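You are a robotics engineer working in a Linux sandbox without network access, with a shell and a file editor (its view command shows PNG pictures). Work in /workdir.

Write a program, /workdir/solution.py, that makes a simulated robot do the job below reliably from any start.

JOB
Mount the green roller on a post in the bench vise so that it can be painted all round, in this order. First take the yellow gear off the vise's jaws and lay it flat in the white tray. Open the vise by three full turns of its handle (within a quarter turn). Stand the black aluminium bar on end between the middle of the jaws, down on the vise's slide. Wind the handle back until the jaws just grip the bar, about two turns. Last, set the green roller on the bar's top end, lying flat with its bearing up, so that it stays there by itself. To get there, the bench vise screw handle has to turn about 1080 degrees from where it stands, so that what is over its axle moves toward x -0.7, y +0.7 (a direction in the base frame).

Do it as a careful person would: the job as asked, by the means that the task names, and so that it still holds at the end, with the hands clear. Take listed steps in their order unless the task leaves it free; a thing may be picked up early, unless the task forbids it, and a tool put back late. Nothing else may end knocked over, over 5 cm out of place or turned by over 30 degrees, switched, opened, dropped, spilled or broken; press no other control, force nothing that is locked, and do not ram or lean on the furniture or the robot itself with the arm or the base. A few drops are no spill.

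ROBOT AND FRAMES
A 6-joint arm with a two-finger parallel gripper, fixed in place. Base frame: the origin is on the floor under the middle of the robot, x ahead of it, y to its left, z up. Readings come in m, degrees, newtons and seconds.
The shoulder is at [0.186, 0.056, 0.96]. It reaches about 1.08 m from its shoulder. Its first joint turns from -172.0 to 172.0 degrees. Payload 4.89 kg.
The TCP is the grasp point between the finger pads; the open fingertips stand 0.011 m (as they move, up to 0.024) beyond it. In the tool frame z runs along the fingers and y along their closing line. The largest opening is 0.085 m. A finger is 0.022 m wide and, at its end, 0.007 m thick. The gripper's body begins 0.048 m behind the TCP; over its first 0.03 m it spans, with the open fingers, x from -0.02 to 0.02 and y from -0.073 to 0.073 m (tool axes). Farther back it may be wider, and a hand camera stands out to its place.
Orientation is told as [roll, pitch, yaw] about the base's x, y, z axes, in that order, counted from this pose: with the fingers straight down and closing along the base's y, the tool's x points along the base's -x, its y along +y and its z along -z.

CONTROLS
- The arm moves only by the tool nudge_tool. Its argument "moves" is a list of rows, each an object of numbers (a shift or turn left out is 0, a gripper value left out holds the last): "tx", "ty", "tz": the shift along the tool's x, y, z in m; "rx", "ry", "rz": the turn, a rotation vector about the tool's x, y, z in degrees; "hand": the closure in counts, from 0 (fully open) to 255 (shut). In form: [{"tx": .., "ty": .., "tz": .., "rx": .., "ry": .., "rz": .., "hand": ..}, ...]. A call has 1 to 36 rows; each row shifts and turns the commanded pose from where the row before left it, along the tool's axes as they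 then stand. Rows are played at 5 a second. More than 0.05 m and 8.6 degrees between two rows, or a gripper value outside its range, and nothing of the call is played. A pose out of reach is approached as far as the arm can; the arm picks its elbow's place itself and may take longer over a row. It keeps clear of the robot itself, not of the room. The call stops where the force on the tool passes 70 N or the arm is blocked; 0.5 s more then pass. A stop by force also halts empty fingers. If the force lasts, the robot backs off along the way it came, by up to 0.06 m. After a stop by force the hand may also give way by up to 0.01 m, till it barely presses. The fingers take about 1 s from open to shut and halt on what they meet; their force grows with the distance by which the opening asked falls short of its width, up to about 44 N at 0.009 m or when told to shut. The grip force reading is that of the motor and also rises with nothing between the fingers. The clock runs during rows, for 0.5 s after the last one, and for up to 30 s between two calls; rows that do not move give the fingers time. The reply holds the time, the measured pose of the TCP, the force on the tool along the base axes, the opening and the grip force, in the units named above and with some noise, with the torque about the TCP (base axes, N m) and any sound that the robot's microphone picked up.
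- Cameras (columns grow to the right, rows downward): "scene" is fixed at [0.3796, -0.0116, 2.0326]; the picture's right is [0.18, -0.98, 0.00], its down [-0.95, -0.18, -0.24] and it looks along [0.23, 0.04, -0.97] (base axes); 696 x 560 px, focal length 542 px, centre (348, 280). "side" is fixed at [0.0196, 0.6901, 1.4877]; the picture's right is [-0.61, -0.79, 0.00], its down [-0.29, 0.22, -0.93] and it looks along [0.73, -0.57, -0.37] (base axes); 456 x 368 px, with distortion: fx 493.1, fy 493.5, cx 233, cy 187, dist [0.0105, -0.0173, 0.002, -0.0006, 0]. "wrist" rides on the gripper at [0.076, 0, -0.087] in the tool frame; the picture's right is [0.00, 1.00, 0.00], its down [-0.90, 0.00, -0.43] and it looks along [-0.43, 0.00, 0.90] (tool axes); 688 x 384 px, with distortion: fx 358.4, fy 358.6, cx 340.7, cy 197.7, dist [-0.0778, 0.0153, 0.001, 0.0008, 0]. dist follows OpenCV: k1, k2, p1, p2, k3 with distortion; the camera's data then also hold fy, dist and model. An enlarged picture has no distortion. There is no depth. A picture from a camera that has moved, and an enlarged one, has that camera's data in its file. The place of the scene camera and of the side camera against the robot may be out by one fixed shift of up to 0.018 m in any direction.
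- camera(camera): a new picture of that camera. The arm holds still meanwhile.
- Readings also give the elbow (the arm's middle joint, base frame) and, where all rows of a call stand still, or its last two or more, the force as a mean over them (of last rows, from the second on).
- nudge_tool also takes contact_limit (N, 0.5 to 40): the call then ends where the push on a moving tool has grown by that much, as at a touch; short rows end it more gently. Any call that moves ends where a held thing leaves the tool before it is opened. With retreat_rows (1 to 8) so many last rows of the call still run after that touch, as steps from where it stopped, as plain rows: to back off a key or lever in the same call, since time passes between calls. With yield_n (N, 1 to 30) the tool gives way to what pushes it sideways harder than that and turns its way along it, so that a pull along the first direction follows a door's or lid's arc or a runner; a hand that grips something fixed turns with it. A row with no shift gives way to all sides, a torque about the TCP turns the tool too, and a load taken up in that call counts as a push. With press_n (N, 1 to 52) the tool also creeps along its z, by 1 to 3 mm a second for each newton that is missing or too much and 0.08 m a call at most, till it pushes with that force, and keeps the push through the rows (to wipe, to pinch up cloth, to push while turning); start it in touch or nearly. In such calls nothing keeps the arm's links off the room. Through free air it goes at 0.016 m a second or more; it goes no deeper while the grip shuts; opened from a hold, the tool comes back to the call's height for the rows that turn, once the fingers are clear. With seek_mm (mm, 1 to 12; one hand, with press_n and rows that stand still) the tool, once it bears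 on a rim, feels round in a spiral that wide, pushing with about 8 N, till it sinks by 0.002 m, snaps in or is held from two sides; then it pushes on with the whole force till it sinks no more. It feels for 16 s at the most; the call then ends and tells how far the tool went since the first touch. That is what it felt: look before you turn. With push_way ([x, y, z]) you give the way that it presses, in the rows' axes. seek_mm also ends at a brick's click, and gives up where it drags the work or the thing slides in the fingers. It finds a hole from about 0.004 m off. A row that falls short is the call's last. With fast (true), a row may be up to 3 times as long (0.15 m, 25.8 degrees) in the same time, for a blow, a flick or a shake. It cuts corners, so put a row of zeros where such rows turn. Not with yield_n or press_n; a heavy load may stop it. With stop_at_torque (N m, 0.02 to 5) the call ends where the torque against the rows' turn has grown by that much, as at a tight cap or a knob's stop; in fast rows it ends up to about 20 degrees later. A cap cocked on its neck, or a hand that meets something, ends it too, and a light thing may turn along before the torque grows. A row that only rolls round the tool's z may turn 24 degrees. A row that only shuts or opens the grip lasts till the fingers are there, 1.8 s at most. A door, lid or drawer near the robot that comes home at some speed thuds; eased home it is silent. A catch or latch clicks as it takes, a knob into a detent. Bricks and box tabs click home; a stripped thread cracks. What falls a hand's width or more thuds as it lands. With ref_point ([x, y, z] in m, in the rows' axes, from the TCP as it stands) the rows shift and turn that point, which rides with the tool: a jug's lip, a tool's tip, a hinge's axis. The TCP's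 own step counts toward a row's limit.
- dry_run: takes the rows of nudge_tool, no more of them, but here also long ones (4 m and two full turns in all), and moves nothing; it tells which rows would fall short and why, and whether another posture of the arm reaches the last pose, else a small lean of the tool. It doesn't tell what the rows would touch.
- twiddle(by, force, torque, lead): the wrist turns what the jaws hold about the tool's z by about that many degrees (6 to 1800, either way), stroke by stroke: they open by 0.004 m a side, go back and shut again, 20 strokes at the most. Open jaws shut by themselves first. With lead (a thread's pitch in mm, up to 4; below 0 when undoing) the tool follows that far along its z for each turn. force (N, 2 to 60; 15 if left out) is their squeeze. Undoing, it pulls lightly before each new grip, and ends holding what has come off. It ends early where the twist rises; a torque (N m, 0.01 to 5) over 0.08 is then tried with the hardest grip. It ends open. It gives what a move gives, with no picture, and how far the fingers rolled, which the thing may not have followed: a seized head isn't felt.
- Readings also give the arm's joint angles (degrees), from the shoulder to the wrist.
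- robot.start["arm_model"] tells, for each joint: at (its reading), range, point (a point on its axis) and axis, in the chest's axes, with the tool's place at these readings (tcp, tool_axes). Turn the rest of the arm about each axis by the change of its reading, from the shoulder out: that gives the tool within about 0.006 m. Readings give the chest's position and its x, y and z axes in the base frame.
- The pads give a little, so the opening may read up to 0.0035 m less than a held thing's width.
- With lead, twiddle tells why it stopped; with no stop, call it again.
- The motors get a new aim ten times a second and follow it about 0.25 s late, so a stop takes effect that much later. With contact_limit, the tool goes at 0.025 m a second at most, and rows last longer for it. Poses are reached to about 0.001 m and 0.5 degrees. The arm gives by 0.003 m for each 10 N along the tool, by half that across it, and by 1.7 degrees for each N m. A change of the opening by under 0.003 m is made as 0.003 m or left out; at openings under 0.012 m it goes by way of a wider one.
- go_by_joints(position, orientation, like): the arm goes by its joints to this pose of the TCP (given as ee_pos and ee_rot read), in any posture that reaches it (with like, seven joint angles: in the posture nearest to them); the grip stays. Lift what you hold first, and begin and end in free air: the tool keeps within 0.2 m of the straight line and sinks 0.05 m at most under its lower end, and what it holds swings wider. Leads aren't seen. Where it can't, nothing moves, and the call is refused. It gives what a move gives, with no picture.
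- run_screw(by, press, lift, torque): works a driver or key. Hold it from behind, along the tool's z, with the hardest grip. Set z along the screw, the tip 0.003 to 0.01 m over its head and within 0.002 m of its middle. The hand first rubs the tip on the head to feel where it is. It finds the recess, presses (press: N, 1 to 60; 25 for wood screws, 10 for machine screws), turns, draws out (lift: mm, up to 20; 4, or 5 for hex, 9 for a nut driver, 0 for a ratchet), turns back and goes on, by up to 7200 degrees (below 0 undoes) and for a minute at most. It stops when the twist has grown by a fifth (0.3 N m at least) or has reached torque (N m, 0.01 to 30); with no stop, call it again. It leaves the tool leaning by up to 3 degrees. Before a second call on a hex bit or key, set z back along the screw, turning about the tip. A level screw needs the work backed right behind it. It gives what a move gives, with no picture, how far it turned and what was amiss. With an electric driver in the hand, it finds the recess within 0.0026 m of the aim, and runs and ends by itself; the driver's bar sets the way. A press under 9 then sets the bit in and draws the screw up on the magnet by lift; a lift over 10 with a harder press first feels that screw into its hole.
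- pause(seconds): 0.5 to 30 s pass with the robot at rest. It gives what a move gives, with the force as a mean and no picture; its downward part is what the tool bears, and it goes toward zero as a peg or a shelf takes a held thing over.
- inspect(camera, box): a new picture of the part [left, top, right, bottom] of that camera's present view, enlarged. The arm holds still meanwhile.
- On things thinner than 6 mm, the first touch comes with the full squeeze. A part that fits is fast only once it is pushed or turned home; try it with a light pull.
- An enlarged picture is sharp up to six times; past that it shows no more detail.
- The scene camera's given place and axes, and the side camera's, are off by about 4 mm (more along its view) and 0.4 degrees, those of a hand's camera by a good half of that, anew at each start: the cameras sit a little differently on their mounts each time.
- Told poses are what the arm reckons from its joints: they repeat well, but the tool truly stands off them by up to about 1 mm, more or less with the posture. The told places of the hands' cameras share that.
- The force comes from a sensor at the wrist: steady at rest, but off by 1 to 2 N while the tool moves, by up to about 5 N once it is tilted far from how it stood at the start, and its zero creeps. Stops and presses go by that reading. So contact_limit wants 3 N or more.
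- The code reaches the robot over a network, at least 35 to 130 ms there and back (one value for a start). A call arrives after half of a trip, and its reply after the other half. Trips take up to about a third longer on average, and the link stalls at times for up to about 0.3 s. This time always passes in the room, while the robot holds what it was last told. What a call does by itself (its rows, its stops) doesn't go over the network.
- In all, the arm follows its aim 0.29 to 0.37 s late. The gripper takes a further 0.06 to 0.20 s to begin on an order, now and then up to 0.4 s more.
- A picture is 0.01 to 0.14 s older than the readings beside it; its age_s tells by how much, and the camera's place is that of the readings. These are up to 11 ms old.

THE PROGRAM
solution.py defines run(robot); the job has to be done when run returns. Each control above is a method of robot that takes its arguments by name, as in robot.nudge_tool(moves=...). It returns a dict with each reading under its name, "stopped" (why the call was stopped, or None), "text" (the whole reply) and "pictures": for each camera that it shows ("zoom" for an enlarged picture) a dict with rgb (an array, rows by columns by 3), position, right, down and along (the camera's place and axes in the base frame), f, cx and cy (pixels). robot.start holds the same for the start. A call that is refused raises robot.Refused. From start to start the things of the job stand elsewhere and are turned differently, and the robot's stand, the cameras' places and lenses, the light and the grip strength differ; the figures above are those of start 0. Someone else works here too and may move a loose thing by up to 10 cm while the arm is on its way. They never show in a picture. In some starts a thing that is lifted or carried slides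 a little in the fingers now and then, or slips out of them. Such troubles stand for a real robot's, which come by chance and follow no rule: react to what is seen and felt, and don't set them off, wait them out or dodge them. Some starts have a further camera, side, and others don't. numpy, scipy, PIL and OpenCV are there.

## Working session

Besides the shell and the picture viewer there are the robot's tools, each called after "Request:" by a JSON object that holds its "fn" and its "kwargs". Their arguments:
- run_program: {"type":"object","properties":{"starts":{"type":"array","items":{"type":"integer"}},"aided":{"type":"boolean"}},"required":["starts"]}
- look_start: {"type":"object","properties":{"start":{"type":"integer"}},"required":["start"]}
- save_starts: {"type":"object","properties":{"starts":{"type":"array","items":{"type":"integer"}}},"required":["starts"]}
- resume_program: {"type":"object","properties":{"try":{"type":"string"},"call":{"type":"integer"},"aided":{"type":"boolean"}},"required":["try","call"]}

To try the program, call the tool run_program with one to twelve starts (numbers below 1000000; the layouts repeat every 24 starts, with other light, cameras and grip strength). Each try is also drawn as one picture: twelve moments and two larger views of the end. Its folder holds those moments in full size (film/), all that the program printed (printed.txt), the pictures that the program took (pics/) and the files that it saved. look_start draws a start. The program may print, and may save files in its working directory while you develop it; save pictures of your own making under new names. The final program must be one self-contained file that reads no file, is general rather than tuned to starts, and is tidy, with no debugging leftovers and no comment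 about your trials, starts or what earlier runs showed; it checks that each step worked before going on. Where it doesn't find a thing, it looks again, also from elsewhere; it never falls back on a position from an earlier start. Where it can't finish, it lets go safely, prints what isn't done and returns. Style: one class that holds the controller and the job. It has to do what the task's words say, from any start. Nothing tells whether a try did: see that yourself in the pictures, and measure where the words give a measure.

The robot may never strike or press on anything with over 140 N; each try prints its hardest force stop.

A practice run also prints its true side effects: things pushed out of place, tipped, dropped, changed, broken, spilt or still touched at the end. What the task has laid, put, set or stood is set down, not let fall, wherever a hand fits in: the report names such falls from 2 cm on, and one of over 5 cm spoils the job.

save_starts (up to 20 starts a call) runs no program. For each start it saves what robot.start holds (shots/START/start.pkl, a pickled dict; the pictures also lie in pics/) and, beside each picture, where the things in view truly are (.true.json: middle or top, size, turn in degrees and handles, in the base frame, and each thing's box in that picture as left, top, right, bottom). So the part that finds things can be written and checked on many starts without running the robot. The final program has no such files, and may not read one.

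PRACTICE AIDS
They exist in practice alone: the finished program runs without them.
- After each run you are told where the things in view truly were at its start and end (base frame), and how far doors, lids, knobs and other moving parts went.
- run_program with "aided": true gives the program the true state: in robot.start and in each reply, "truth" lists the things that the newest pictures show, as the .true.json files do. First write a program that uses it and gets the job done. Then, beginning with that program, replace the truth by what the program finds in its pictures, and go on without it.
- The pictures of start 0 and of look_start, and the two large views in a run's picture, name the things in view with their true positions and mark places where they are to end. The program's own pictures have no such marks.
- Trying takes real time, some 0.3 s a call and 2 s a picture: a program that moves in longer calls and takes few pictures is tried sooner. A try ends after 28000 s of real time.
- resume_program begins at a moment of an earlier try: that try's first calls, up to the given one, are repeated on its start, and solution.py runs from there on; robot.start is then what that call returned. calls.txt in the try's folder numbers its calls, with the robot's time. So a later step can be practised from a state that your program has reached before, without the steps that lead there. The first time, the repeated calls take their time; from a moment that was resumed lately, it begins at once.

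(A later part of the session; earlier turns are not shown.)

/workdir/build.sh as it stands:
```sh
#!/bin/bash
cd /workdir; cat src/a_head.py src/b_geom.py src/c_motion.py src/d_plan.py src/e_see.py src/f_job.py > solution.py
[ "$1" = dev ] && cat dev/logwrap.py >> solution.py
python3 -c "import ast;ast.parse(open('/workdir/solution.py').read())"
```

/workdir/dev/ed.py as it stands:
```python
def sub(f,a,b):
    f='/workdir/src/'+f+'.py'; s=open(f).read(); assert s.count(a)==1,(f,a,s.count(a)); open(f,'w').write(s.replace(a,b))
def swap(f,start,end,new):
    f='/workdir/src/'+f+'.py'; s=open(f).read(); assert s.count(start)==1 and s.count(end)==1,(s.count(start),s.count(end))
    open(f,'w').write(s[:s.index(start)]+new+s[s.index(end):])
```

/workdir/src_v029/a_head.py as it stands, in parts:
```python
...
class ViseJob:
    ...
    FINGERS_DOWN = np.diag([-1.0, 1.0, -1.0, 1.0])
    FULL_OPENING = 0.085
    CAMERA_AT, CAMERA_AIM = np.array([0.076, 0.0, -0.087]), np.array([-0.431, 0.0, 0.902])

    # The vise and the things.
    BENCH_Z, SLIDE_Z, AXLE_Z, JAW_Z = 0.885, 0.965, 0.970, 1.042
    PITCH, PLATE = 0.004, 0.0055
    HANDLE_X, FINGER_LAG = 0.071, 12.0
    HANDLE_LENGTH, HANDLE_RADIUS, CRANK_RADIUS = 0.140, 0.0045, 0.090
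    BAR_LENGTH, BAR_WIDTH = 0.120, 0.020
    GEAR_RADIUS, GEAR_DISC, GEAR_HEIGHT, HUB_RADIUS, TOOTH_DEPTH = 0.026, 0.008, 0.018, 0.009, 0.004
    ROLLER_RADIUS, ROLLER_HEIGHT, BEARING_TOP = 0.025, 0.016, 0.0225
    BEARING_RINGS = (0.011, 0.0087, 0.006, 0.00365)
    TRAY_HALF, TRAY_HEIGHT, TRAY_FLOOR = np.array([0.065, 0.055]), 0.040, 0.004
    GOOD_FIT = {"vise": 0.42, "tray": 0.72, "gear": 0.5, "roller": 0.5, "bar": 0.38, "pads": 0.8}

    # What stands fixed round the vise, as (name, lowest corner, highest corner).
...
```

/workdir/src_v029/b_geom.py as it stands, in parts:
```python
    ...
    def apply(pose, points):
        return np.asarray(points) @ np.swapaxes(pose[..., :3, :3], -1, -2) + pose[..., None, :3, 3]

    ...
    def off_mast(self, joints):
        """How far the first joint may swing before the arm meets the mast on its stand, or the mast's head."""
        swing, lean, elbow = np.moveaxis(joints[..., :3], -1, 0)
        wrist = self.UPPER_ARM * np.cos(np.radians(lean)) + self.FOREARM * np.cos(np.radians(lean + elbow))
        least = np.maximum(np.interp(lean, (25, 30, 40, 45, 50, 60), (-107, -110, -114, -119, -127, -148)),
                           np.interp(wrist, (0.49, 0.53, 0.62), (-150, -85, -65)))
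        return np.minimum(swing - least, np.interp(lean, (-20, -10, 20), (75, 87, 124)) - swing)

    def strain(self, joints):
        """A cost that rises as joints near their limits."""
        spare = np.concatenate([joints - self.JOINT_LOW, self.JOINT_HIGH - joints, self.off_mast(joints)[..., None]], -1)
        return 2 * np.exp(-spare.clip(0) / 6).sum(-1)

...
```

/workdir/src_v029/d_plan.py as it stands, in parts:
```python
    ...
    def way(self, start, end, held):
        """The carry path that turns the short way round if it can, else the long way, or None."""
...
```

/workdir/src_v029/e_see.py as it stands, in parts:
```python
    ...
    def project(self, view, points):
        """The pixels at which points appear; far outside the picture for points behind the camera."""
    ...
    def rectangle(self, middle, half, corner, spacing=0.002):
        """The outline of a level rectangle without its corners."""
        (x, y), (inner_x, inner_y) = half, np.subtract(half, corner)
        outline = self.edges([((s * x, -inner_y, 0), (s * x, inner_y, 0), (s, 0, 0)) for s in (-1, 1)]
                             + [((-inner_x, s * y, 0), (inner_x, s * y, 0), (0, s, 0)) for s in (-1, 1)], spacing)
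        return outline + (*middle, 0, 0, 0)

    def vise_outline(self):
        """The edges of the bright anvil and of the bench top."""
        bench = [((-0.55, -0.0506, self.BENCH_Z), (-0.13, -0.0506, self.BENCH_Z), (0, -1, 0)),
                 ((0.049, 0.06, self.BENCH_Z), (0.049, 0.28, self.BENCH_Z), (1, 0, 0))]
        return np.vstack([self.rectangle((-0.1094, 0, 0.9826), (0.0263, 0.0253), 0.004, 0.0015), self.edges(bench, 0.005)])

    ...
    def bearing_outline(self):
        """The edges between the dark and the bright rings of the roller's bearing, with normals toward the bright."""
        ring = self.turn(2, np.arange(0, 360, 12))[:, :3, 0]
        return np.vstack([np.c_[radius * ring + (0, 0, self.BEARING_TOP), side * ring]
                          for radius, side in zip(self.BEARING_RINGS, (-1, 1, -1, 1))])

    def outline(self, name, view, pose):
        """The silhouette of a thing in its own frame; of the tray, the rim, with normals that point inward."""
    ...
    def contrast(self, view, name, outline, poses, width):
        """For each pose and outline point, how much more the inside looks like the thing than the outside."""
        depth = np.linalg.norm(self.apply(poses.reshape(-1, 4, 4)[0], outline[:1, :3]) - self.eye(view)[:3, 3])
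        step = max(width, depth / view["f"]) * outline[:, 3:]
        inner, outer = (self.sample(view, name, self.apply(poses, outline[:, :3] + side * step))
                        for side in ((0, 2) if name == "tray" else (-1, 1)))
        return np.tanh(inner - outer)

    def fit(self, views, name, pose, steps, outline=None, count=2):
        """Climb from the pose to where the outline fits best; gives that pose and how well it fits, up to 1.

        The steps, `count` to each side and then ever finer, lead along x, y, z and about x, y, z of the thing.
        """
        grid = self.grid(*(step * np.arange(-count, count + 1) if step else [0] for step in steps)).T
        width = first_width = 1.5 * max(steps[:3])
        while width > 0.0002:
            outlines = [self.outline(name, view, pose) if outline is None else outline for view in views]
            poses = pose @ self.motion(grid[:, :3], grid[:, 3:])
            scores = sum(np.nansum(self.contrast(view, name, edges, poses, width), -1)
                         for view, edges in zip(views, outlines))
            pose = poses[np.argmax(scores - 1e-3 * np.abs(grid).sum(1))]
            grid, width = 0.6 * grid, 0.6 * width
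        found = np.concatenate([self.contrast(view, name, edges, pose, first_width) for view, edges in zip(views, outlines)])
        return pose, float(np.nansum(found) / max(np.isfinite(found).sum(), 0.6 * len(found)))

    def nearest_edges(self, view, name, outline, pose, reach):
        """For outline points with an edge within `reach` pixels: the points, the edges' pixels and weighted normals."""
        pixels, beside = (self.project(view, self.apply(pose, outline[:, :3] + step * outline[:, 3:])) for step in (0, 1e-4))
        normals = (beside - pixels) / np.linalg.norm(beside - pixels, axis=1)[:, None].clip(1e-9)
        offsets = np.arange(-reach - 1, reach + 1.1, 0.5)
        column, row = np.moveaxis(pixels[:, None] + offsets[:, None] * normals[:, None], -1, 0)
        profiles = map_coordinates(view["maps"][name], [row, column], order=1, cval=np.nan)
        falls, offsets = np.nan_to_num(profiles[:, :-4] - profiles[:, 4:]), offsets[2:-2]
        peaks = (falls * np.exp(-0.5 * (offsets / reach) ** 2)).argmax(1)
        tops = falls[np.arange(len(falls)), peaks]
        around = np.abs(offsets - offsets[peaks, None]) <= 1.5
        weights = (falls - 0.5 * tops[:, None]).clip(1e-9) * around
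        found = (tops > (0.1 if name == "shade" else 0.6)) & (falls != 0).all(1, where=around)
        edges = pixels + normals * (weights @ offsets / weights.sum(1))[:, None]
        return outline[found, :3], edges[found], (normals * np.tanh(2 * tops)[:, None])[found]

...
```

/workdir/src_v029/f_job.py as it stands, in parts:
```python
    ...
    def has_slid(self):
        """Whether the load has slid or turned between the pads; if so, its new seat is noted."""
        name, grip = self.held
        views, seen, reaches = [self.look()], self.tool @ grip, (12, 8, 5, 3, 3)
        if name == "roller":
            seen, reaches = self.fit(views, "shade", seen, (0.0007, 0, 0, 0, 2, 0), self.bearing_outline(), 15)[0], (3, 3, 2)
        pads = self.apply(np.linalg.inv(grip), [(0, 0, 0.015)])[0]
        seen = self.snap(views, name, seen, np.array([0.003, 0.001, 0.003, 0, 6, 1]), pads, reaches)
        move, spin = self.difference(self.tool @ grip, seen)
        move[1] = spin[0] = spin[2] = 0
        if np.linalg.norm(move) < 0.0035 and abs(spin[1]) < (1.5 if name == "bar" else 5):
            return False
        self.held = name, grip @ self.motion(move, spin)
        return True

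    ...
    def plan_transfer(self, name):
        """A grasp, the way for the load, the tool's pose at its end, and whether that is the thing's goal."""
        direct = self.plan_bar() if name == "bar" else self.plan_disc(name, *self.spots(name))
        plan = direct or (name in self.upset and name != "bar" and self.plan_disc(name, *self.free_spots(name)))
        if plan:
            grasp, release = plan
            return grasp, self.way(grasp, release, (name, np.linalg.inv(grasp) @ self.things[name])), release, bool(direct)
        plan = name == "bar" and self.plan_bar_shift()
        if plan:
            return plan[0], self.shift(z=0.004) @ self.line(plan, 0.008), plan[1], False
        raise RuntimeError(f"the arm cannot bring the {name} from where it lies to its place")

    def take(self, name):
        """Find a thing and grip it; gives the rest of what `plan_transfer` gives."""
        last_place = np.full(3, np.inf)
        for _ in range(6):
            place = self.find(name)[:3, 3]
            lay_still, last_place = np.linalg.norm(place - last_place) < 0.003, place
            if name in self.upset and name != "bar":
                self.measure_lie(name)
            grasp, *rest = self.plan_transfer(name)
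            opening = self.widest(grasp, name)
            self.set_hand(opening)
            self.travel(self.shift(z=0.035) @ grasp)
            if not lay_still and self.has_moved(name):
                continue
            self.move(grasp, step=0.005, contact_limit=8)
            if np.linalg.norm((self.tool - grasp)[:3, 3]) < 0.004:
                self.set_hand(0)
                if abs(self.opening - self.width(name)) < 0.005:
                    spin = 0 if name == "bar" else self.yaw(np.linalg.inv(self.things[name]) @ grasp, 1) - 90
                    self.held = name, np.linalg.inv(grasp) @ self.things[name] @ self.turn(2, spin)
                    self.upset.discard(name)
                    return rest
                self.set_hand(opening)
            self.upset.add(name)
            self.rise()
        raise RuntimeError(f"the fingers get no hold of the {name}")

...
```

```bash
cd /workdir; python3 - <<'E'
import sys; sys.path.insert(0,'dev')
from ed import *
sub('a_head','HANDLE_LENGTH, HANDLE_RADIUS, CRANK_RADIUS = 0.140, 0.0045, 0.090','HANDLE_LENGTH, CRANK_RADIUS = 0.140, 0.090')
sub('b_geom','''        spare = np.concatenate([joints - self.JOINT_LOW, self.JOINT_HIGH - joints, self.off_mast(joints)[..., None]], -1)
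        return 2 * np.exp(-spare.clip(0) / 6).sum(-1)''','''        spares = [joints - self.JOINT_LOW, self.JOINT_HIGH - joints, self.off_mast(joints)[..., None]]
        return 2 * np.exp(-np.concatenate(spares, -1).clip(0) / 6).sum(-1)''')
sub('e_see','''        bench = [((-0.55, -0.0506, self.BENCH_Z), (-0.13, -0.0506, self.BENCH_Z), (0, -1, 0)),
                 ((0.049, 0.06, self.BENCH_Z), (0.049, 0.28, self.BENCH_Z), (1, 0, 0))]
        return np.vstack([self.rectangle((-0.1094, 0, 0.9826), (0.0263, 0.0253), 0.004, 0.0015), self.edges(bench, 0.005)])''',
'''        anvil = self.rectangle((-0.1094, 0, 0.9826), (0.0263, 0.0253), 0.004, 0.0015)
        bench = self.edges([((-0.55, -0.0506, self.BENCH_Z), (-0.13, -0.0506, self.BENCH_Z), (0, -1, 0)),
                            ((0.049, 0.06, self.BENCH_Z), (0.049, 0.28, self.BENCH_Z), (1, 0, 0))], 0.005)
        return np.vstack([anvil, bench])''')
sub('e_see','''        found = np.concatenate([self.contrast(view, name, edges, pose, first_width) for view, edges in zip(views, outlines)])''',
'''        found = np.concatenate([self.contrast(view, name, edges, pose, first_width)
                                for view, edges in zip(views, outlines)])''')
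sub('e_see','''        pixels, beside = (self.project(view, self.apply(pose, outline[:, :3] + step * outline[:, 3:])) for step in (0, 1e-4))''',
'''        pixels, beside = (self.project(view, self.apply(pose, outline[:, :3] + step * outline[:, 3:]))
                          for step in (0, 1e-4))''')
sub('f_job','''            seen, reaches = self.fit(views, "shade", seen, (0.0007, 0, 0, 0, 2, 0), self.bearing_outline(), 15)[0], (3, 3, 2)''',
'''            seen = self.fit(views, "shade", seen, (0.0007, 0, 0, 0, 2, 0), self.bearing_outline(), 15)[0]
            reaches = 3, 3, 2''')
sub('f_job','''            return grasp, self.way(grasp, release, (name, np.linalg.inv(grasp) @ self.things[name])), release, bool(direct)''',
'''            held = name, np.linalg.inv(grasp) @ self.things[name]
            return grasp, self.way(grasp, release, held), release, bool(direct)''')
sub('b_geom','''            cos''','''            cos''') if False else None
E
awk 'length>120{print FILENAME":"FNR": "length}' src/*.py; ./build.sh dev; grep -n "self.first_gap" src/*.py; grep -h -B1 "has_lost_load -> True" runs/01[6-8]*/log.txt runs/02[7-9]*/log.txt | grep STOP | cut -c1-100
```

```text
src/a_head.py:77:        self.first_gap = 0.016      # between the jaws, before the handle is turned
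src/b_geom.py:130:        return self.first_gap + self.PITCH * handle_angle / 360
src/f_job.py:320:        touch = 360 * (self.BAR_WIDTH - self.first_gap) / self.PITCH
   #79 STOP stopped in row 6: the held thing left the tool; the commanded pose is  [ 0.3  0.4 -1.2] 
   #123 STOP stopped in row 13: the held thing left the tool; the commanded pose is [-0.1 -0.1  0.3]
   #18 STOP stopped in row 29: the held thing left the tool; the commanded pose is [ 0.   0.  -0.8] 
   #18 STOP stopped in row 23: the held thing left the tool; the commanded pose is [-0.6 -0.4 -1.6] 
   #84 STOP stopped in row 1: the held thing left the tool; the commanded pose is  [ 1.1 -0.1 -3.1] 
   #24 STOP stopped in row 22: the held thing left the tool; the commanded pose is [-0.9 -1.   0. ] 
   #56 STOP stopped in row 8: the held thing left the tool; the commanded pose is  [1.2 0.6 0.2] 0.0
   #91 STOP stopped in row 9: the held thing left the tool; the commanded pose is  [0.8 0.6 4. ] 0.0
   #49 STOP stopped in row 4: the held thing left the tool; the commanded pose is  [0.2 0.2 0.1] 0.0
   #61 STOP stopped in row 11: the held thing left the tool; the commanded pose is [-0.1  0.6  0.3] 
   #19 STOP stopped in row 28: the held thing left the tool; the commanded pose is [-0.5  0.2 -0.5] 
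   #19 STOP stopped in row 18: the held thing left the tool; the commanded pose is [-0.6  0.4 -0.2] 
   #75 STOP stopped in row 9: the held thing left the tool; the commanded pose is  [ 0.2 -0.2 -0.1] 
   #95 STOP stopped in row 8: the held thing left the tool; the commanded pose is  [ 0.4  0.  -0.2] 
```

Request:
{"fn": "run_program", "kwargs": {"starts": [113,114,116,117,118,119,120,121,122,123,124,125]}}

```text
start 113: the program ran to its end; ended at 166 s after 70 calls; force stops 0; side effects: none; picture: runs/030_start113/film.png
truly, at the start (base frame, m): printed gear middle [0.22, -0.75, 1.051], turned -180.0 degrees; flake tray top [0.83, -0.755, 0.889], turned -90.0 degrees; bench vise screw handle middle [0.137, -0.745, 0.927], turned to 360.0 degrees (shut -1080.0, open 5400.0); profile offcut middle [0.461, -0.72, 0.895], turned -6.0 degrees; printed roller middle [0.71, -0.75, 0.893], turned -180.0 degrees
truly, at the end (base frame, m): printed gear middle [0.818, -0.747, 0.898], turned -148.0 degrees; flake tray top [0.83, -0.755, 0.889], turned -90.0 degrees; bench vise screw handle middle [0.125, -0.742, 0.927], turned to 1436.5 degrees (shut -1080.0, open 5400.0); profile offcut middle [0.427, -0.803, 0.895], turned -6.0 degrees; printed roller middle [0.71, -0.75, 0.893], turned -180.0 degrees; bench vise jaw middle [0.232, -0.745, 0.965], slid to 0.016 (shut -0.012, open 0.06); test cube middle [0.465, -0.925, 0.973], turned -170.0 degrees; green-trim printer bed middle [0.465, -0.955, 0.954], slid to -0.0 (shut -0.02, open 0.12); green-trim printer print head middle [0.495, -0.984, 1.103], slid to 0.0 (shut -0.08, open 0.14); green-trim printer gantry middle [0.516, -1.006, 1.1], slid to -0.0 (shut -0.09, open 0.095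); second printed roller bearing middle [0.71, -0.75, 0.904], slid to 0.0 (shut 0.0, open 0.006)
truly, parts that move: bench vise screw handle turns from -1080 (shut) to 5400 (open) degrees: 360 at the start, 360 to 1436.5 on the way, 1436.5 at the end; bench vise jaw slides from -12 (shut) to 60 (open) mm: 4 at the start, 4 to 16 on the way, 16 at the end; green-trim printer print button slides from 0 (shut) to 3 (open) mm: -0 at the start, -0 to -0 on the way, -0 at the end; green-trim printer home button slides from 0 (shut) to 3 (open) mm: -0 at the start, -0 to -0 on the way, -0 at the end; green-trim printer unload button slides from 0 (shut) to 3 (open) mm: -0 at the start, -0 to -0 on the way, -0 at the end; green-trim printer print head slides from -80 (shut) to 140 (open) mm: 0 at the start, 0 to 0 on the way, 0 at the end; green-trim printer load button slides from 0 (shut) to 3 (open) mm: -0 at the start, -0 to -0 on the way, -0 at the end; green-trim printer heat button slides from 0 (shut) to 3 (open) mm: -0 at the start, -0 to -0 on the way, -0 at the end
Stopped: the bar is not to be found. Not done: stand the bar between the jaws; wind the jaws onto the bar; set the roller on the bar.

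start 114: the program ran to its end; ended at 272 s after 108 calls; force stops 0; side effects: none; picture: runs/030_start114/film.png
truly, at the start (base frame, m): printed gear middle [0.37, -0.5, 1.051], turned -180.0 degrees; flake tray top [0.98, -0.505, 0.889], turned -90.0 degrees; bench vise screw handle middle [0.287, -0.495, 0.927], turned to 360.0 degrees (shut -1080.0, open 5400.0); profile offcut middle [0.62, -0.484, 0.895], turned 43.0 degrees; bench vise jaws top [0.367, -0.495, 0.977], turned -180.0 degrees; printed roller middle [0.86, -0.5, 0.893], turned -180.0 degrees
truly, at the end (base frame, m): printed gear middle [0.983, -0.507, 0.898], turned -97.0 degrees; flake tray top [0.98, -0.505, 0.889], turned -90.0 degrees; bench vise screw handle middle [0.283, -0.474, 0.932], turned to 690.8 degrees (shut -1080.0, open 5400.0); profile offcut middle [0.363, -0.492, 1.025], turned -91.0 degrees; bench vise jaws top [0.367, -0.495, 0.977], turned -180.0 degrees; printed roller middle [0.363, -0.493, 1.093], turned 150.0 degrees; second printed roller bearing middle [0.363, -0.493, 1.104], slid to 0.0 (shut 0.0, open 0.006); bench vise jaw middle [0.391, -0.495, 0.965], slid to 0.0077 (shut -0.012, open 0.06); green-trim printer print button middle [0.521, -0.767, 1.296], slid to -0.0 (shut 0.0, open 0.003); green-trim printer home button middle [0.548, -0.767, 1.296], slid to -0.0 (shut 0.0, open 0.003); green-trim printer unload button middle [0.575, -0.767, 1.296], slid to -0.0 (shut 0.0, open 0.003); green-trim printer load button middle [0.602, -0.767, 1.296], slid to -0.0 (shut 0.0, open 0.003); green-trim printer heat button middle [0.629, -0.767, 1.296], slid to -0.0 (shut 0.0, open 0.003); green-trim printer print head middle [0.645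, -0.734, 1.103], slid to 0.0 (shut -0.08, open 0.14); test cube middle [0.615, -0.675, 0.973], turned -170.0 degrees
truly, parts that move: bench vise screw handle turns from -1080 (shut) to 5400 (open) degrees: 360 at the start, 360 to 1441.4 on the way, 690.8 at the end; bench vise jaw slides from -12 (shut) to 60 (open) mm: 4 at the start, 4 to 16 on the way, 7.7 at the end; green-trim printer print button slides from 0 (shut) to 3 (open) mm: -0 at the start, -0 to -0 on the way, -0 at the end; green-trim printer home button slides from 0 (shut) to 3 (open) mm: -0 at the start, -0 to -0 on the way, -0 at the end; green-trim printer unload button slides from 0 (shut) to 3 (open) mm: -0 at the start, -0 to -0 on the way, -0 at the end; green-trim printer print head slides from -80 (shut) to 140 (open) mm: 0 at the start, 0 to 0 on the way, 0 at the end; green-trim printer load button slides from 0 (shut) to 3 (open) mm: -0 at the start, -0 to -0 on the way, -0 at the end; green-trim printer heat button slides from 0 (shut) to 3 (open) mm: -0 at the start, -0 to -0 on the way, -0 at the end
The roller is mounted on the bar.

start 116: the program ran to its end; ended at 273 s after 102 calls; force stops 0; side effects: none; picture: runs/030_start116/film.png
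truly, at the start (base frame, m): printed gear middle [0.42, -0.45, 1.051], turned 180.0 degrees; flake tray top [1.048, -0.438, 0.889], turned -97.0 degrees; bench vise screw handle middle [0.336, -0.445, 0.927], turned to 360.0 degrees (shut -1080.0, open 5400.0); profile offcut middle [0.76, -0.425, 0.895], turned 42.0 degrees; bench vise jaws top [0.417, -0.445, 0.977], turned 180.0 degrees; printed roller middle [0.91, -0.45, 0.893], turned 180.0 degrees
truly, at the end (base frame, m): printed gear middle [1.036, -0.437, 0.898], turned -78.0 degrees; flake tray top [1.048, -0.438, 0.889], turned -97.0 degrees; bench vise screw handle middle [0.333, -0.424, 0.932], turned to 690.9 degrees (shut -1080.0, open 5400.0); profile offcut middle [0.413, -0.442, 1.025], turned 90.0 degrees; bench vise jaws top [0.417, -0.445, 0.977], turned 180.0 degrees; printed roller middle [0.412, -0.443, 1.093], turned 143.0 degrees; second printed roller bearing middle [0.412, -0.443, 1.104], slid to 0.0 (shut 0.0, open 0.006); bench vise jaw middle [0.44, -0.445, 0.965], slid to 0.0077 (shut -0.012, open 0.06); green-trim printer print button middle [0.571, -0.717, 1.296], slid to -0.0 (shut 0.0, open 0.003); green-trim printer home button middle [0.598, -0.717, 1.296], slid to -0.0 (shut 0.0, open 0.003); green-trim printer unload button middle [0.625, -0.717, 1.296], slid to -0.0 (shut 0.0, open 0.003); green-trim printer heat button middle [0.679, -0.717, 1.296], slid to -0.0 (shut 0.0, open 0.003); green-trim printer print head middle [0.695, -0.684, 1.103], slid to 0.0 (shut -0.08, open 0.14); test cube middle [0.665, -0.625, 0.973], turned -170.0 degrees; green-trim printer gantry middle [0.715, -0.706, 1.1], slid to -0.0 (shut -0.09, open 0.095); green-trim printer power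 switch middle [0.476, -0.795, 0.96], turned to -12.0 degrees (shut -12.0, open 12.0)
truly, parts that move: bench vise screw handle turns from -1080 (shut) to 5400 (open) degrees: 360 at the start, 360 to 1440.3 on the way, 690.9 at the end; bench vise jaw slides from -12 (shut) to 60 (open) mm: 4 at the start, 4 to 16 on the way, 7.7 at the end; green-trim printer print button slides from 0 (shut) to 3 (open) mm: -0 at the start, -0 to -0 on the way, -0 at the end; green-trim printer home button slides from 0 (shut) to 3 (open) mm: -0 at the start, -0 to -0 on the way, -0 at the end; green-trim printer print head slides from -80 (shut) to 140 (open) mm: 0 at the start, 0 to 0 on the way, 0 at the end; green-trim printer unload button slides from 0 (shut) to 3 (open) mm: -0 at the start, -0 to -0 on the way, -0 at the end; green-trim printer heat button slides from 0 (shut) to 3 (open) mm: -0 at the start, -0 to -0 on the way, -0 at the end; green-trim printer bed slides from -20 (shut) to 120 (open) mm: -0 at the start, -0 to -0 on the way, -0 at the end
The roller is mounted on the bar.

start 117: the program ran to its end; ended at 254 s after 98 calls; force stops 0; side effects: none; picture: runs/030_start117/film.png
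truly, at the start (base frame, m): printed gear middle [0.32, -0.55, 1.051], turned 180.0 degrees; flake tray top [0.92, -0.547, 0.889], turned -13.0 degrees; bench vise screw handle middle [0.236, -0.545, 0.927], turned to 360.0 degrees (shut -1080.0, open 5400.0); profile offcut middle [0.569, -0.522, 0.895], turned 148.0 degrees; printed roller middle [0.81, -0.55, 0.893], turned 180.0 degrees; bench vise jaw middle [0.344, -0.545, 0.965], slid to 0.004 (shut -0.012, open 0.06)
truly, at the end (base frame, m): printed gear middle [0.918, -0.547, 0.898], turned 145.0 degrees; flake tray top [0.92, -0.547, 0.889], turned -13.0 degrees; bench vise screw handle middle [0.233, -0.525, 0.932], turned to 691.8 degrees (shut -1080.0, open 5400.0); profile offcut middle [0.313, -0.545, 1.025], turned -90.0 degrees; printed roller middle [0.314, -0.545, 1.093], turned 135.0 degrees; second printed roller bearing middle [0.314, -0.545, 1.104], slid to 0.0 (shut 0.0, open 0.006); bench vise jaw middle [0.34, -0.545, 0.965], slid to 0.0077 (shut -0.012, open 0.06); green-trim printer print button middle [0.471, -0.817, 1.296], slid to -0.0 (shut 0.0, open 0.003); green-trim printer home button middle [0.498, -0.817, 1.296], slid to -0.0 (shut 0.0, open 0.003); green-trim printer unload button middle [0.525, -0.817, 1.296], slid to -0.0 (shut 0.0, open 0.003); green-trim printer load button middle [0.552, -0.817, 1.296], slid to -0.0 (shut 0.0, open 0.003); green-trim printer heat button middle [0.579, -0.817, 1.296], slid to -0.0 (shut 0.0, open 0.003); green-trim printer print head middle [0.595, -0.784, 1.103], slid to 0.0 (shut -0.08, open 0.14); test cube middle [0.565, -0.725, 0.973], turned -170.0 degrees; green-trim printer gantry middle [0.615, -0.806, 1.1], slid to -0.0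 (shut -0.09, open 0.095); green-trim printer power switch middle [0.376, -0.895, 0.96], turned to -12.0 degrees (shut -12.0, open 12.0)
truly, parts that move: bench vise screw handle turns from -1080 (shut) to 5400 (open) degrees: 360 at the start, 360 to 1440.1 on the way, 691.8 at the end; bench vise jaw slides from -12 (shut) to 60 (open) mm: 4 at the start, 4 to 16 on the way, 7.7 at the end; green-trim printer print button slides from 0 (shut) to 3 (open) mm: -0 at the start, -0 to -0 on the way, -0 at the end; green-trim printer home button slides from 0 (shut) to 3 (open) mm: -0 at the start, -0 to -0 on the way, -0 at the end; green-trim printer unload button slides from 0 (shut) to 3 (open) mm: -0 at the start, -0 to -0 on the way, -0 at the end; green-trim printer print head slides from -80 (shut) to 140 (open) mm: 0 at the start, 0 to 0 on the way, 0 at the end; green-trim printer load button slides from 0 (shut) to 3 (open) mm: -0 at the start, -0 to -0 on the way, -0 at the end; green-trim printer heat button slides from 0 (shut) to 3 (open) mm: -0 at the start, -0 to -0 on the way, -0 at the end
The roller is mounted on the bar.

start 118: the program ran to its end; ended at 269 s after 99 calls; force stops 0; side effects: none; picture: runs/030_start118/film.png
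truly, at the start (base frame, m): printed gear middle [0.42, -0.45, 1.051], turned -180.0 degrees; flake tray top [1.03, -0.455, 0.889], turned -90.0 degrees; bench vise screw handle middle [0.337, -0.445, 0.927], turned to 360.0 degrees (shut -1080.0, open 5400.0); profile offcut middle [0.767, -0.476, 0.895], turned 16.0 degrees; bench vise jaws top [0.417, -0.445, 0.977], turned -180.0 degrees; printed roller middle [0.91, -0.45, 0.893], turned -180.0 degrees; bench vise jaw middle [0.444, -0.445, 0.965], slid to 0.004 (shut -0.012, open 0.06)
truly, at the end (base frame, m): printed gear middle [1.031, -0.455, 0.898], turned -98.0 degrees; flake tray top [1.03, -0.455, 0.889], turned -90.0 degrees; bench vise screw handle middle [0.333, -0.424, 0.932], turned to 690.9 degrees (shut -1080.0, open 5400.0); profile offcut middle [0.413, -0.444, 1.025], turned -91.0 degrees; bench vise jaws top [0.417, -0.445, 0.977], turned -180.0 degrees; printed roller middle [0.412, -0.444, 1.093], turned 150.0 degrees; second printed roller bearing middle [0.412, -0.444, 1.104], slid to 0.0 (shut 0.0, open 0.006); bench vise jaw middle [0.441, -0.445, 0.965], slid to 0.0077 (shut -0.012, open 0.06); green-trim printer print button middle [0.571, -0.717, 1.296], slid to -0.0 (shut 0.0, open 0.003); green-trim printer home button middle [0.598, -0.717, 1.296], slid to -0.0 (shut 0.0, open 0.003); green-trim printer unload button middle [0.625, -0.717, 1.296], slid to -0.0 (shut 0.0, open 0.003); green-trim printer load button middle [0.652, -0.717, 1.296], slid to -0.0 (shut 0.0, open 0.003); green-trim printer heat button middle [0.679, -0.717, 1.296], slid to -0.0 (shut 0.0, open 0.003); green-trim printer print head middle [0.695, -0.684, 1.103], slid to 0.0 (shut -0.08, open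 0.14); test cube middle [0.665, -0.625, 0.973], turned -170.0 degrees; green-trim printer gantry middle [0.716, -0.706, 1.1], slid to -0.0 (shut -0.09, open 0.095)
truly, parts that move: bench vise screw handle turns from -1080 (shut) to 5400 (open) degrees: 360 at the start, 360 to 1439.6 on the way, 690.9 at the end; bench vise jaw slides from -12 (shut) to 60 (open) mm: 4 at the start, 4 to 16 on the way, 7.7 at the end; green-trim printer print button slides from 0 (shut) to 3 (open) mm: -0 at the start, -0 to -0 on the way, -0 at the end; green-trim printer home button slides from 0 (shut) to 3 (open) mm: -0 at the start, -0 to -0 on the way, -0 at the end; green-trim printer unload button slides from 0 (shut) to 3 (open) mm: -0 at the start, -0 to -0 on the way, -0 at the end; green-trim printer print head slides from -80 (shut) to 140 (open) mm: 0 at the start, 0 to 0 on the way, 0 at the end; green-trim printer load button slides from 0 (shut) to 3 (open) mm: -0 at the start, -0 to -0 on the way, -0 at the end; green-trim printer heat button slides from 0 (shut) to 3 (open) mm: -0 at the start, -0 to -0 on the way, -0 at the end
The roller is mounted on the bar.

start 119: the program ran to its end; ended at 258 s after 98 calls; force stops 0; side effects: none; picture: runs/030_start119/film.png
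truly, at the start (base frame, m): printed gear middle [0.37, -0.5, 1.051], turned -180.0 degrees; flake tray top [0.98, -0.505, 0.889], turned -90.0 degrees; bench vise screw handle middle [0.287, -0.495, 0.927], turned to 360.0 degrees (shut -1080.0, open 5400.0); profile offcut middle [0.645, -0.533, 0.895], turned 8.0 degrees; bench vise jaws top [0.367, -0.495, 0.977], turned -180.0 degrees; printed roller middle [0.86, -0.5, 0.893], turned -180.0 degrees; bench vise jaw middle [0.394, -0.495, 0.965], slid to 0.004 (shut -0.012, open 0.06)
truly, at the end (base frame, m): printed gear middle [0.981, -0.506, 0.898], turned -135.0 degrees; flake tray top [0.98, -0.505, 0.889], turned -90.0 degrees; bench vise screw handle middle [0.283, -0.474, 0.932], turned to 690.4 degrees (shut -1080.0, open 5400.0); profile offcut middle [0.363, -0.494, 1.025], turned -90.0 degrees; bench vise jaws top [0.367, -0.495, 0.977], turned -180.0 degrees; printed roller middle [0.363, -0.495, 1.093], turned 149.0 degrees; second printed roller bearing middle [0.363, -0.495, 1.104], slid to 0.0 (shut 0.0, open 0.006); bench vise jaw middle [0.391, -0.495, 0.965], slid to 0.0077 (shut -0.012, open 0.06); green-trim printer print button middle [0.521, -0.767, 1.296], slid to -0.0 (shut 0.0, open 0.003); green-trim printer home button middle [0.548, -0.767, 1.296], slid to -0.0 (shut 0.0, open 0.003); green-trim printer unload button middle [0.575, -0.767, 1.296], slid to -0.0 (shut 0.0, open 0.003); green-trim printer load button middle [0.602, -0.767, 1.296], slid to -0.0 (shut 0.0, open 0.003); green-trim printer heat button middle [0.629, -0.767, 1.296], slid to -0.0 (shut 0.0, open 0.003); green-trim printer print head middle [0.645, -0.734, 1.103], slid to 0.0 (shut -0.08, open 0.14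); test cube middle [0.615, -0.675, 0.973], turned -170.0 degrees
truly, parts that move: bench vise screw handle turns from -1080 (shut) to 5400 (open) degrees: 360 at the start, 360 to 1441.5 on the way, 690.4 at the end; bench vise jaw slides from -12 (shut) to 60 (open) mm: 4 at the start, 4 to 16 on the way, 7.7 at the end; green-trim printer print button slides from 0 (shut) to 3 (open) mm: -0 at the start, -0 to -0 on the way, -0 at the end; green-trim printer home button slides from 0 (shut) to 3 (open) mm: -0 at the start, -0 to -0 on the way, -0 at the end; green-trim printer unload button slides from 0 (shut) to 3 (open) mm: -0 at the start, -0 to -0 on the way, -0 at the end; green-trim printer print head slides from -80 (shut) to 140 (open) mm: 0 at the start, 0 to 0 on the way, 0 at the end; green-trim printer load button slides from 0 (shut) to 3 (open) mm: -0 at the start, -0 to -0 on the way, -0 at the end; green-trim printer heat button slides from 0 (shut) to 3 (open) mm: -0 at the start, -0 to -0 on the way, -0 at the end
The roller is mounted on the bar.

start 120: the program ran to its end; ended at 268 s after 108 calls; force stops 0; side effects: none; picture: runs/030_start120/film.png
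truly, at the start (base frame, m): printed gear middle [0.615, -0.092, 1.051], turned -135.0 degrees; flake tray top [1.05, 0.336, 0.889], turned -45.0 degrees; bench vise screw handle middle [0.553, -0.147, 0.927], turned to 360.0 degrees (shut -1080.0, open 5400.0); profile offcut middle [0.867, 0.181, 0.895], turned -162.0 degrees; bench vise jaws top [0.61, -0.09, 0.977], turned -135.0 degrees; printed roller middle [0.962, 0.255, 0.893], turned -135.0 degrees; bench vise jaw middle [0.629, -0.071, 0.965], slid to 0.004 (shut -0.012, open 0.06); green-trim printer print button middle [0.911, -0.174, 1.296], slid to -0.0 (shut 0.0, open 0.003)
truly, at the end (base frame, m): printed gear middle [1.034, 0.333, 0.898], turned -142.0 degrees; flake tray top [1.05, 0.336, 0.889], turned -45.0 degrees; bench vise screw handle middle [0.533, -0.132, 0.934], turned to 685.4 degrees (shut -1080.0, open 5400.0); profile offcut middle [0.606, -0.092, 1.025], turned -45.0 degrees; bench vise jaws top [0.61, -0.09, 0.977], turned -135.0 degrees; printed roller middle [0.605, -0.091, 1.093], turned 165.0 degrees; second printed roller bearing middle [0.605, -0.091, 1.104], slid to 0.0 (shut 0.0, open 0.006); bench vise jaw middle [0.626, -0.074, 0.965], slid to 0.0076 (shut -0.012, open 0.06); green-trim printer print button middle [0.911, -0.174, 1.296], slid to -0.0 (shut 0.0, open 0.003); green-trim printer home button middle [0.93, -0.154, 1.296], slid to -0.0 (shut 0.0, open 0.003); green-trim printer unload button middle [0.949, -0.135, 1.296], slid to -0.0 (shut 0.0, open 0.003); green-trim printer load button middle [0.968, -0.116, 1.296], slid to -0.0 (shut 0.0, open 0.003); green-trim printer heat button middle [0.987, -0.097, 1.296], slid to -0.0 (shut 0.0, open 0.003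); green-trim printer print head middle [0.975, -0.063, 1.103], slid to 0.0 (shut -0.08, open 0.14); test cube middle [0.912, -0.042, 0.973], turned -125.0 degrees; green-trim printer gantry middle [1.005, -0.063, 1.1], slid to -0.0 (shut -0.09, open 0.095)
truly, parts that move: bench vise screw handle turns from -1080 (shut) to 5400 (open) degrees: 360 at the start, 360 to 1438.3 on the way, 685.4 at the end; bench vise jaw slides from -12 (shut) to 60 (open) mm: 4 at the start, 4 to 16 on the way, 7.6 at the end; green-trim printer print button slides from 0 (shut) to 3 (open) mm: -0 at the start, -0 to -0 on the way, -0 at the end; green-trim printer home button slides from 0 (shut) to 3 (open) mm: -0 at the start, -0 to -0 on the way, -0 at the end; green-trim printer unload button slides from 0 (shut) to 3 (open) mm: -0 at the start, -0 to -0 on the way, -0 at the end; green-trim printer print head slides from -80 (shut) to 140 (open) mm: 0 at the start, 0 to 0 on the way, 0 at the end; green-trim printer load button slides from 0 (shut) to 3 (open) mm: -0 at the start, -0 to -0 on the way, -0 at the end; green-trim printer heat button slides from 0 (shut) to 3 (open) mm: -0 at the start, -0 to -0 on the way, -0 at the end
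The roller is mounted on the bar.

start 121: the program ran to its end; ended at 284 s after 108 calls; force stops 0; side effects: none; picture: runs/030_start121/film.png
truly, at the start (base frame, m): printed gear middle [0.32, -0.6, 1.051], turned -180.0 degrees; flake tray top [0.93, -0.605, 0.889], turned -90.0 degrees; bench vise screw handle middle [0.237, -0.595, 0.927], turned to 360.0 degrees (shut -1080.0, open 5400.0); profile offcut middle [0.587, -0.613, 0.895], turned 138.0 degrees; bench vise jaws top [0.317, -0.595, 0.977], turned -180.0 degrees; printed roller middle [0.81, -0.6, 0.893], turned -180.0 degrees
truly, at the end (base frame, m): printed gear middle [0.93, -0.606, 0.898], turned -148.0 degrees; flake tray top [0.93, -0.605, 0.889], turned -90.0 degrees; bench vise screw handle middle [0.233, -0.574, 0.932], turned to 691.1 degrees (shut -1080.0, open 5400.0); profile offcut middle [0.313, -0.594, 1.025], turned 90.0 degrees; bench vise jaws top [0.317, -0.595, 0.977], turned -180.0 degrees; printed roller middle [0.313, -0.594, 1.093], turned 135.0 degrees; second printed roller bearing middle [0.313, -0.594, 1.104], slid to 0.0 (shut 0.0, open 0.006); bench vise jaw middle [0.341, -0.595, 0.965], slid to 0.0077 (shut -0.012, open 0.06); green-trim printer print button middle [0.471, -0.867, 1.296], slid to -0.0 (shut 0.0, open 0.003); green-trim printer home button middle [0.498, -0.867, 1.296], slid to -0.0 (shut 0.0, open 0.003); green-trim printer unload button middle [0.525, -0.867, 1.296], slid to -0.0 (shut 0.0, open 0.003); green-trim printer load button middle [0.552, -0.867, 1.296], slid to -0.0 (shut 0.0, open 0.003); green-trim printer heat button middle [0.579, -0.867, 1.296], slid to -0.0 (shut 0.0, open 0.003); green-trim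 printer print head middle [0.595, -0.834, 1.103], slid to 0.0 (shut -0.08, open 0.14); test cube middle [0.565, -0.775, 0.973], turned -170.0 degrees; green-trim printer gantry middle [0.616, -0.856, 1.1], slid to -0.0 (shut -0.09, open 0.095)
truly, parts that move: bench vise screw handle turns from -1080 (shut) to 5400 (open) degrees: 360 at the start, 360 to 1439.7 on the way, 691.1 at the end; bench vise jaw slides from -12 (shut) to 60 (open) mm: 4 at the start, 4 to 16 on the way, 7.7 at the end; green-trim printer print button slides from 0 (shut) to 3 (open) mm: -0 at the start, -0 to -0 on the way, -0 at the end; green-trim printer home button slides from 0 (shut) to 3 (open) mm: -0 at the start, -0 to -0 on the way, -0 at the end; green-trim printer unload button slides from 0 (shut) to 3 (open) mm: -0 at the start, -0 to -0 on the way, -0 at the end; green-trim printer print head slides from -80 (shut) to 140 (open) mm: 0 at the start, 0 to 0 on the way, 0 at the end; green-trim printer load button slides from 0 (shut) to 3 (open) mm: -0 at the start, -0 to -0 on the way, -0 at the end; green-trim printer heat button slides from 0 (shut) to 3 (open) mm: -0 at the start, -0 to -0 on the way, -0 at the end
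The roller is mounted on the bar.

start 122: the program ran to its end; ended at 270 s after 100 calls; force stops 0; side effects: none; picture: runs/030_start122/film.png
truly, at the start (base frame, m): printed gear middle [0.65, 0.02, 1.051], turned -90.0 degrees; flake tray top [0.648, 0.714, 0.889], turned 148.0 degrees; bench vise screw handle middle [0.645, -0.063, 0.927], turned to 360.0 degrees (shut -1080.0, open 5400.0); profile offcut middle [0.648, 0.325, 0.895], turned 77.0 degrees; bench vise jaws top [0.645, 0.017, 0.977], turned -90.0 degrees; printed roller middle [0.65, 0.51, 0.893], turned -90.0 degrees
truly, at the end (base frame, m): printed gear middle [0.649, 0.714, 0.898], turned -38.0 degrees; flake tray top [0.648, 0.714, 0.889], turned 148.0 degrees; bench vise screw handle middle [0.624, -0.067, 0.932], turned to 690.3 degrees (shut -1080.0, open 5400.0); profile offcut middle [0.644, 0.013, 1.025], turned 180.0 degrees; printed roller middle [0.643, 0.014, 1.093], turned -128.0 degrees; second printed roller bearing middle [0.643, 0.014, 1.104], slid to 0.0 (shut 0.0, open 0.006); green-trim printer print button middle [0.917, 0.171, 1.296], slid to -0.0 (shut 0.0, open 0.003); green-trim printer home button middle [0.917, 0.198, 1.296], slid to -0.0 (shut 0.0, open 0.003); bench vise jaw middle [0.645, 0.041, 0.965], slid to 0.0077 (shut -0.012, open 0.06); green-trim printer unload button middle [0.917, 0.225, 1.296], slid to -0.0 (shut 0.0, open 0.003); green-trim printer load button middle [0.917, 0.252, 1.296], slid to -0.0 (shut 0.0, open 0.003); green-trim printer heat button middle [0.917, 0.279, 1.296], slid to -0.0 (shut 0.0, open 0.003); green-trim printer print head middle [0.884, 0.295, 1.103], slid to 0.0 (shut -0.08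, open 0.14); green-trim printer feed tube middle [0.843, 0.393, 1.244]; green-trim printer gantry middle [0.906, 0.316, 1.1], slid to -0.0 (shut -0.09, open 0.095); test cube middle [0.825, 0.265, 0.973], turned -80.0 degrees
truly, parts that move: bench vise screw handle turns from -1080 (shut) to 5400 (open) degrees: 360 at the start, 360 to 1438 on the way, 690.3 at the end; bench vise jaw slides from -12 (shut) to 60 (open) mm: 4 at the start, 4 to 16 on the way, 7.7 at the end; green-trim printer print button slides from 0 (shut) to 3 (open) mm: -0 at the start, -0 to -0 on the way, -0 at the end; green-trim printer home button slides from 0 (shut) to 3 (open) mm: -0 at the start, -0 to -0 on the way, -0 at the end; green-trim printer unload button slides from 0 (shut) to 3 (open) mm: -0 at the start, -0 to -0 on the way, -0 at the end; green-trim printer print head slides from -80 (shut) to 140 (open) mm: 0 at the start, 0 to 0 on the way, 0 at the end; green-trim printer load button slides from 0 (shut) to 3 (open) mm: -0 at the start, -0 to -0 on the way, -0 at the end; green-trim printer heat button slides from 0 (shut) to 3 (open) mm: -0 at the start, -0 to -0 on the way, -0 at the end
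The roller is mounted on the bar.

start 123: the program ran to its end; ended at 327 s after 142 calls; force stops 0; side effects: roller tipped; roller on the floor; roller was dropped, not set down; picture: runs/030_start123/film.png
truly, at the start (base frame, m): printed gear middle [0.55, 0.32, 1.051], turned -90.0 degrees; flake tray top [0.542, 0.944, 0.889], turned -9.0 degrees; bench vise screw handle middle [0.545, 0.236, 0.927], turned to 360.0 degrees (shut -1080.0, open 5400.0); profile offcut middle [0.556, 0.611, 0.895], turned -74.0 degrees; printed roller middle [0.55, 0.81, 0.893], turned -90.0 degrees; bench vise jaw middle [0.545, 0.344, 0.965], slid to 0.004 (shut -0.012, open 0.06)
truly, at the end (base frame, m): printed gear middle [0.543, 0.946, 0.898], turned 19.0 degrees; flake tray top [0.542, 0.944, 0.889], turned -9.0 degrees; bench vise screw handle middle [0.524, 0.233, 0.932], turned to 691.0 degrees (shut -1080.0, open 5400.0); profile offcut middle [0.544, 0.313, 1.025], turned 0.0 degrees; bench vise jaws top [0.545, 0.317, 0.977], turned -90.0 degrees; printed roller middle [0.651, -0.287, 0.014], turned -96.0 degrees; bench vise jaw middle [0.545, 0.34, 0.965], slid to 0.0077 (shut -0.012, open 0.06); test cube middle [0.725, 0.565, 0.973], turned -80.0 degrees; green-trim printer bed middle [0.755, 0.565, 0.954], slid to -0.0 (shut -0.02, open 0.12); green-trim printer print head middle [0.784, 0.595, 1.103], slid to 0.0 (shut -0.08, open 0.14); green-trim printer gantry middle [0.806, 0.615, 1.1], slid to -0.0 (shut -0.09, open 0.095)
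truly, parts that move: bench vise screw handle turns from -1080 (shut) to 5400 (open) degrees: 360 at the start, 360 to 1438.8 on the way, 691 at the end; bench vise jaw slides from -12 (shut) to 60 (open) mm: 4 at the start, 4 to 16 on the way, 7.7 at the end; green-trim printer print button slides from 0 (shut) to 3 (open) mm: -0 at the start, -0 to -0 on the way, -0 at the end; green-trim printer home button slides from 0 (shut) to 3 (open) mm: -0 at the start, -0 to -0 on the way, -0 at the end; green-trim printer unload button slides from 0 (shut) to 3 (open) mm: -0 at the start, -0 to -0 on the way, -0 at the end; green-trim printer print head slides from -80 (shut) to 140 (open) mm: 0 at the start, 0 to 0 on the way, 0 at the end; green-trim printer load button slides from 0 (shut) to 3 (open) mm: -0 at the start, -0 to -0 on the way, -0 at the end; green-trim printer heat button slides from 0 (shut) to 3 (open) mm: -0 at the start, -0 to -0 on the way, -0 at the end
Stopped: the roller is not to be found. Not done: set the roller on the bar.

start 124: the program ran to its end; ended at 253 s after 101 calls; force stops 0; side effects: none; picture: runs/030_start124/film.png
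truly, at the start (base frame, m): printed gear middle [0.474, -0.658, 1.051], turned -135.0 degrees; flake tray top [0.968, -0.16, 0.889], turned 152.0 degrees; bench vise screw handle middle [0.411, -0.713, 0.927], turned to 360.0 degrees (shut -1080.0, open 5400.0); profile offcut middle [0.673, -0.462, 0.895], turned 144.0 degrees; bench vise jaws top [0.468, -0.656, 0.977], turned -135.0 degrees; printed roller middle [0.82, -0.311, 0.893], turned -135.0 degrees
truly, at the end (base frame, m): printed gear middle [0.969, -0.16, 0.898], turned -78.0 degrees; flake tray top [0.968, -0.16, 0.889], turned 152.0 degrees; bench vise screw handle middle [0.394, -0.701, 0.932], turned to 690.5 degrees (shut -1080.0, open 5400.0); profile offcut middle [0.464, -0.657, 1.025], turned -45.0 degrees; bench vise jaws top [0.468, -0.656, 0.977], turned -135.0 degrees; printed roller middle [0.464, -0.657, 1.093], turned -177.0 degrees; second printed roller bearing middle [0.464, -0.657, 1.104], slid to 0.0 (shut 0.0, open 0.006); green-trim printer print button middle [0.769, -0.739, 1.296], slid to -0.0 (shut 0.0, open 0.003); green-trim printer home button middle [0.788, -0.72, 1.296], slid to -0.0 (shut 0.0, open 0.003); bench vise jaw middle [0.485, -0.639, 0.965], slid to 0.0077 (shut -0.012, open 0.06); green-trim printer unload button middle [0.807, -0.701, 1.296], slid to -0.0 (shut 0.0, open 0.003); green-trim printer load button middle [0.827, -0.682, 1.296], slid to -0.0 (shut 0.0, open 0.003); green-trim printer heat button middle [0.846, -0.663, 1.296], slid to -0.0 (shut 0.0, open 0.003); green-trim printer print head middle [0.834, -0.628, 1.103], slid to 0.0 (shut -0.08, open 0.14); green-trim printer feed tube middle [0.874, -0.53, 1.244]; green-trim printer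 gantry middle [0.864, -0.629, 1.1], slid to -0.0 (shut -0.09, open 0.095)
truly, parts that move: bench vise screw handle turns from -1080 (shut) to 5400 (open) degrees: 360 at the start, 360 to 1439.1 on the way, 690.5 at the end; bench vise jaw slides from -12 (shut) to 60 (open) mm: 4 at the start, 4 to 16 on the way, 7.7 at the end; green-trim printer print button slides from 0 (shut) to 3 (open) mm: -0 at the start, -0 to -0 on the way, -0 at the end; green-trim printer home button slides from 0 (shut) to 3 (open) mm: -0 at the start, -0 to -0 on the way, -0 at the end; green-trim printer unload button slides from 0 (shut) to 3 (open) mm: -0 at the start, -0 to -0 on the way, -0 at the end; green-trim printer print head slides from -80 (shut) to 140 (open) mm: 0 at the start, 0 to 0 on the way, 0 at the end; green-trim printer load button slides from 0 (shut) to 3 (open) mm: -0 at the start, -0 to -0 on the way, -0 at the end; green-trim printer heat button slides from 0 (shut) to 3 (open) mm: -0 at the start, -0 to -0 on the way, -0 at the end
The roller is mounted on the bar.

start 125: the program ran to its end; ended at 310 s after 126 calls; force stops 0; side effects: none; picture: runs/030_start125/film.png
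truly, at the start (base frame, m): printed gear middle [0.37, -0.5, 1.051], turned 180.0 degrees; flake tray top [0.98, -0.505, 0.889], turned -90.0 degrees; bench vise screw handle middle [0.286, -0.495, 0.927], turned to 360.0 degrees (shut -1080.0, open 5400.0); profile offcut middle [0.77, -0.515, 0.895], turned -70.0 degrees; bench vise jaws top [0.367, -0.495, 0.977], turned 180.0 degrees; printed roller middle [0.86, -0.5, 0.893], turned 180.0 degrees; bench vise jaw middle [0.394, -0.495, 0.965], slid to 0.004 (shut -0.012, open 0.06)
truly, at the end (base frame, m): printed gear middle [0.967, -0.497, 0.898], turned 142.0 degrees; flake tray top [0.98, -0.505, 0.889], turned -90.0 degrees; bench vise screw handle middle [0.283, -0.474, 0.932], turned to 690.9 degrees (shut -1080.0, open 5400.0); profile offcut middle [0.363, -0.492, 1.025], turned -90.0 degrees; bench vise jaws top [0.367, -0.495, 0.977], turned 180.0 degrees; printed roller middle [0.364, -0.492, 1.093], turned 150.0 degrees; second printed roller bearing middle [0.364, -0.492, 1.104], slid to 0.0 (shut 0.0, open 0.006); bench vise jaw middle [0.39, -0.495, 0.965], slid to 0.0077 (shut -0.012, open 0.06); green-trim printer print button middle [0.521, -0.767, 1.296], slid to -0.0 (shut 0.0, open 0.003); green-trim printer home button middle [0.548, -0.767, 1.296], slid to -0.0 (shut 0.0, open 0.003); green-trim printer unload button middle [0.575, -0.767, 1.296], slid to -0.0 (shut 0.0, open 0.003); green-trim printer load button middle [0.602, -0.767, 1.296], slid to -0.0 (shut 0.0, open 0.003); green-trim printer heat button middle [0.629, -0.767, 1.296], slid to -0.0 (shut 0.0, open 0.003); green-trim printer print head middle [0.645, -0.734, 1.103], slid to 0.0 (shut -0.08, open 0.14);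 test cube middle [0.615, -0.675, 0.973], turned -170.0 degrees
truly, parts that move: bench vise screw handle turns from -1080 (shut) to 5400 (open) degrees: 360 at the start, 360 to 1441.7 on the way, 690.9 at the end; bench vise jaw slides from -12 (shut) to 60 (open) mm: 4 at the start, 4 to 16 on the way, 7.7 at the end; green-trim printer print button slides from 0 (shut) to 3 (open) mm: -0 at the start, -0 to -0 on the way, -0 at the end; green-trim printer home button slides from 0 (shut) to 3 (open) mm: -0 at the start, -0 to -0 on the way, -0 at the end; green-trim printer unload button slides from 0 (shut) to 3 (open) mm: -0 at the start, -0 to -0 on the way, -0 at the end; green-trim printer print head slides from -80 (shut) to 140 (open) mm: 0 at the start, 0 to 0 on the way, 0 at the end; green-trim printer load button slides from 0 (shut) to 3 (open) mm: -0 at the start, -0 to -0 on the way, -0 at the end; green-trim printer heat button slides from 0 (shut) to 3 (open) mm: -0 at the start, -0 to -0 on the way, -0 at the end
The roller is mounted on the bar.
```

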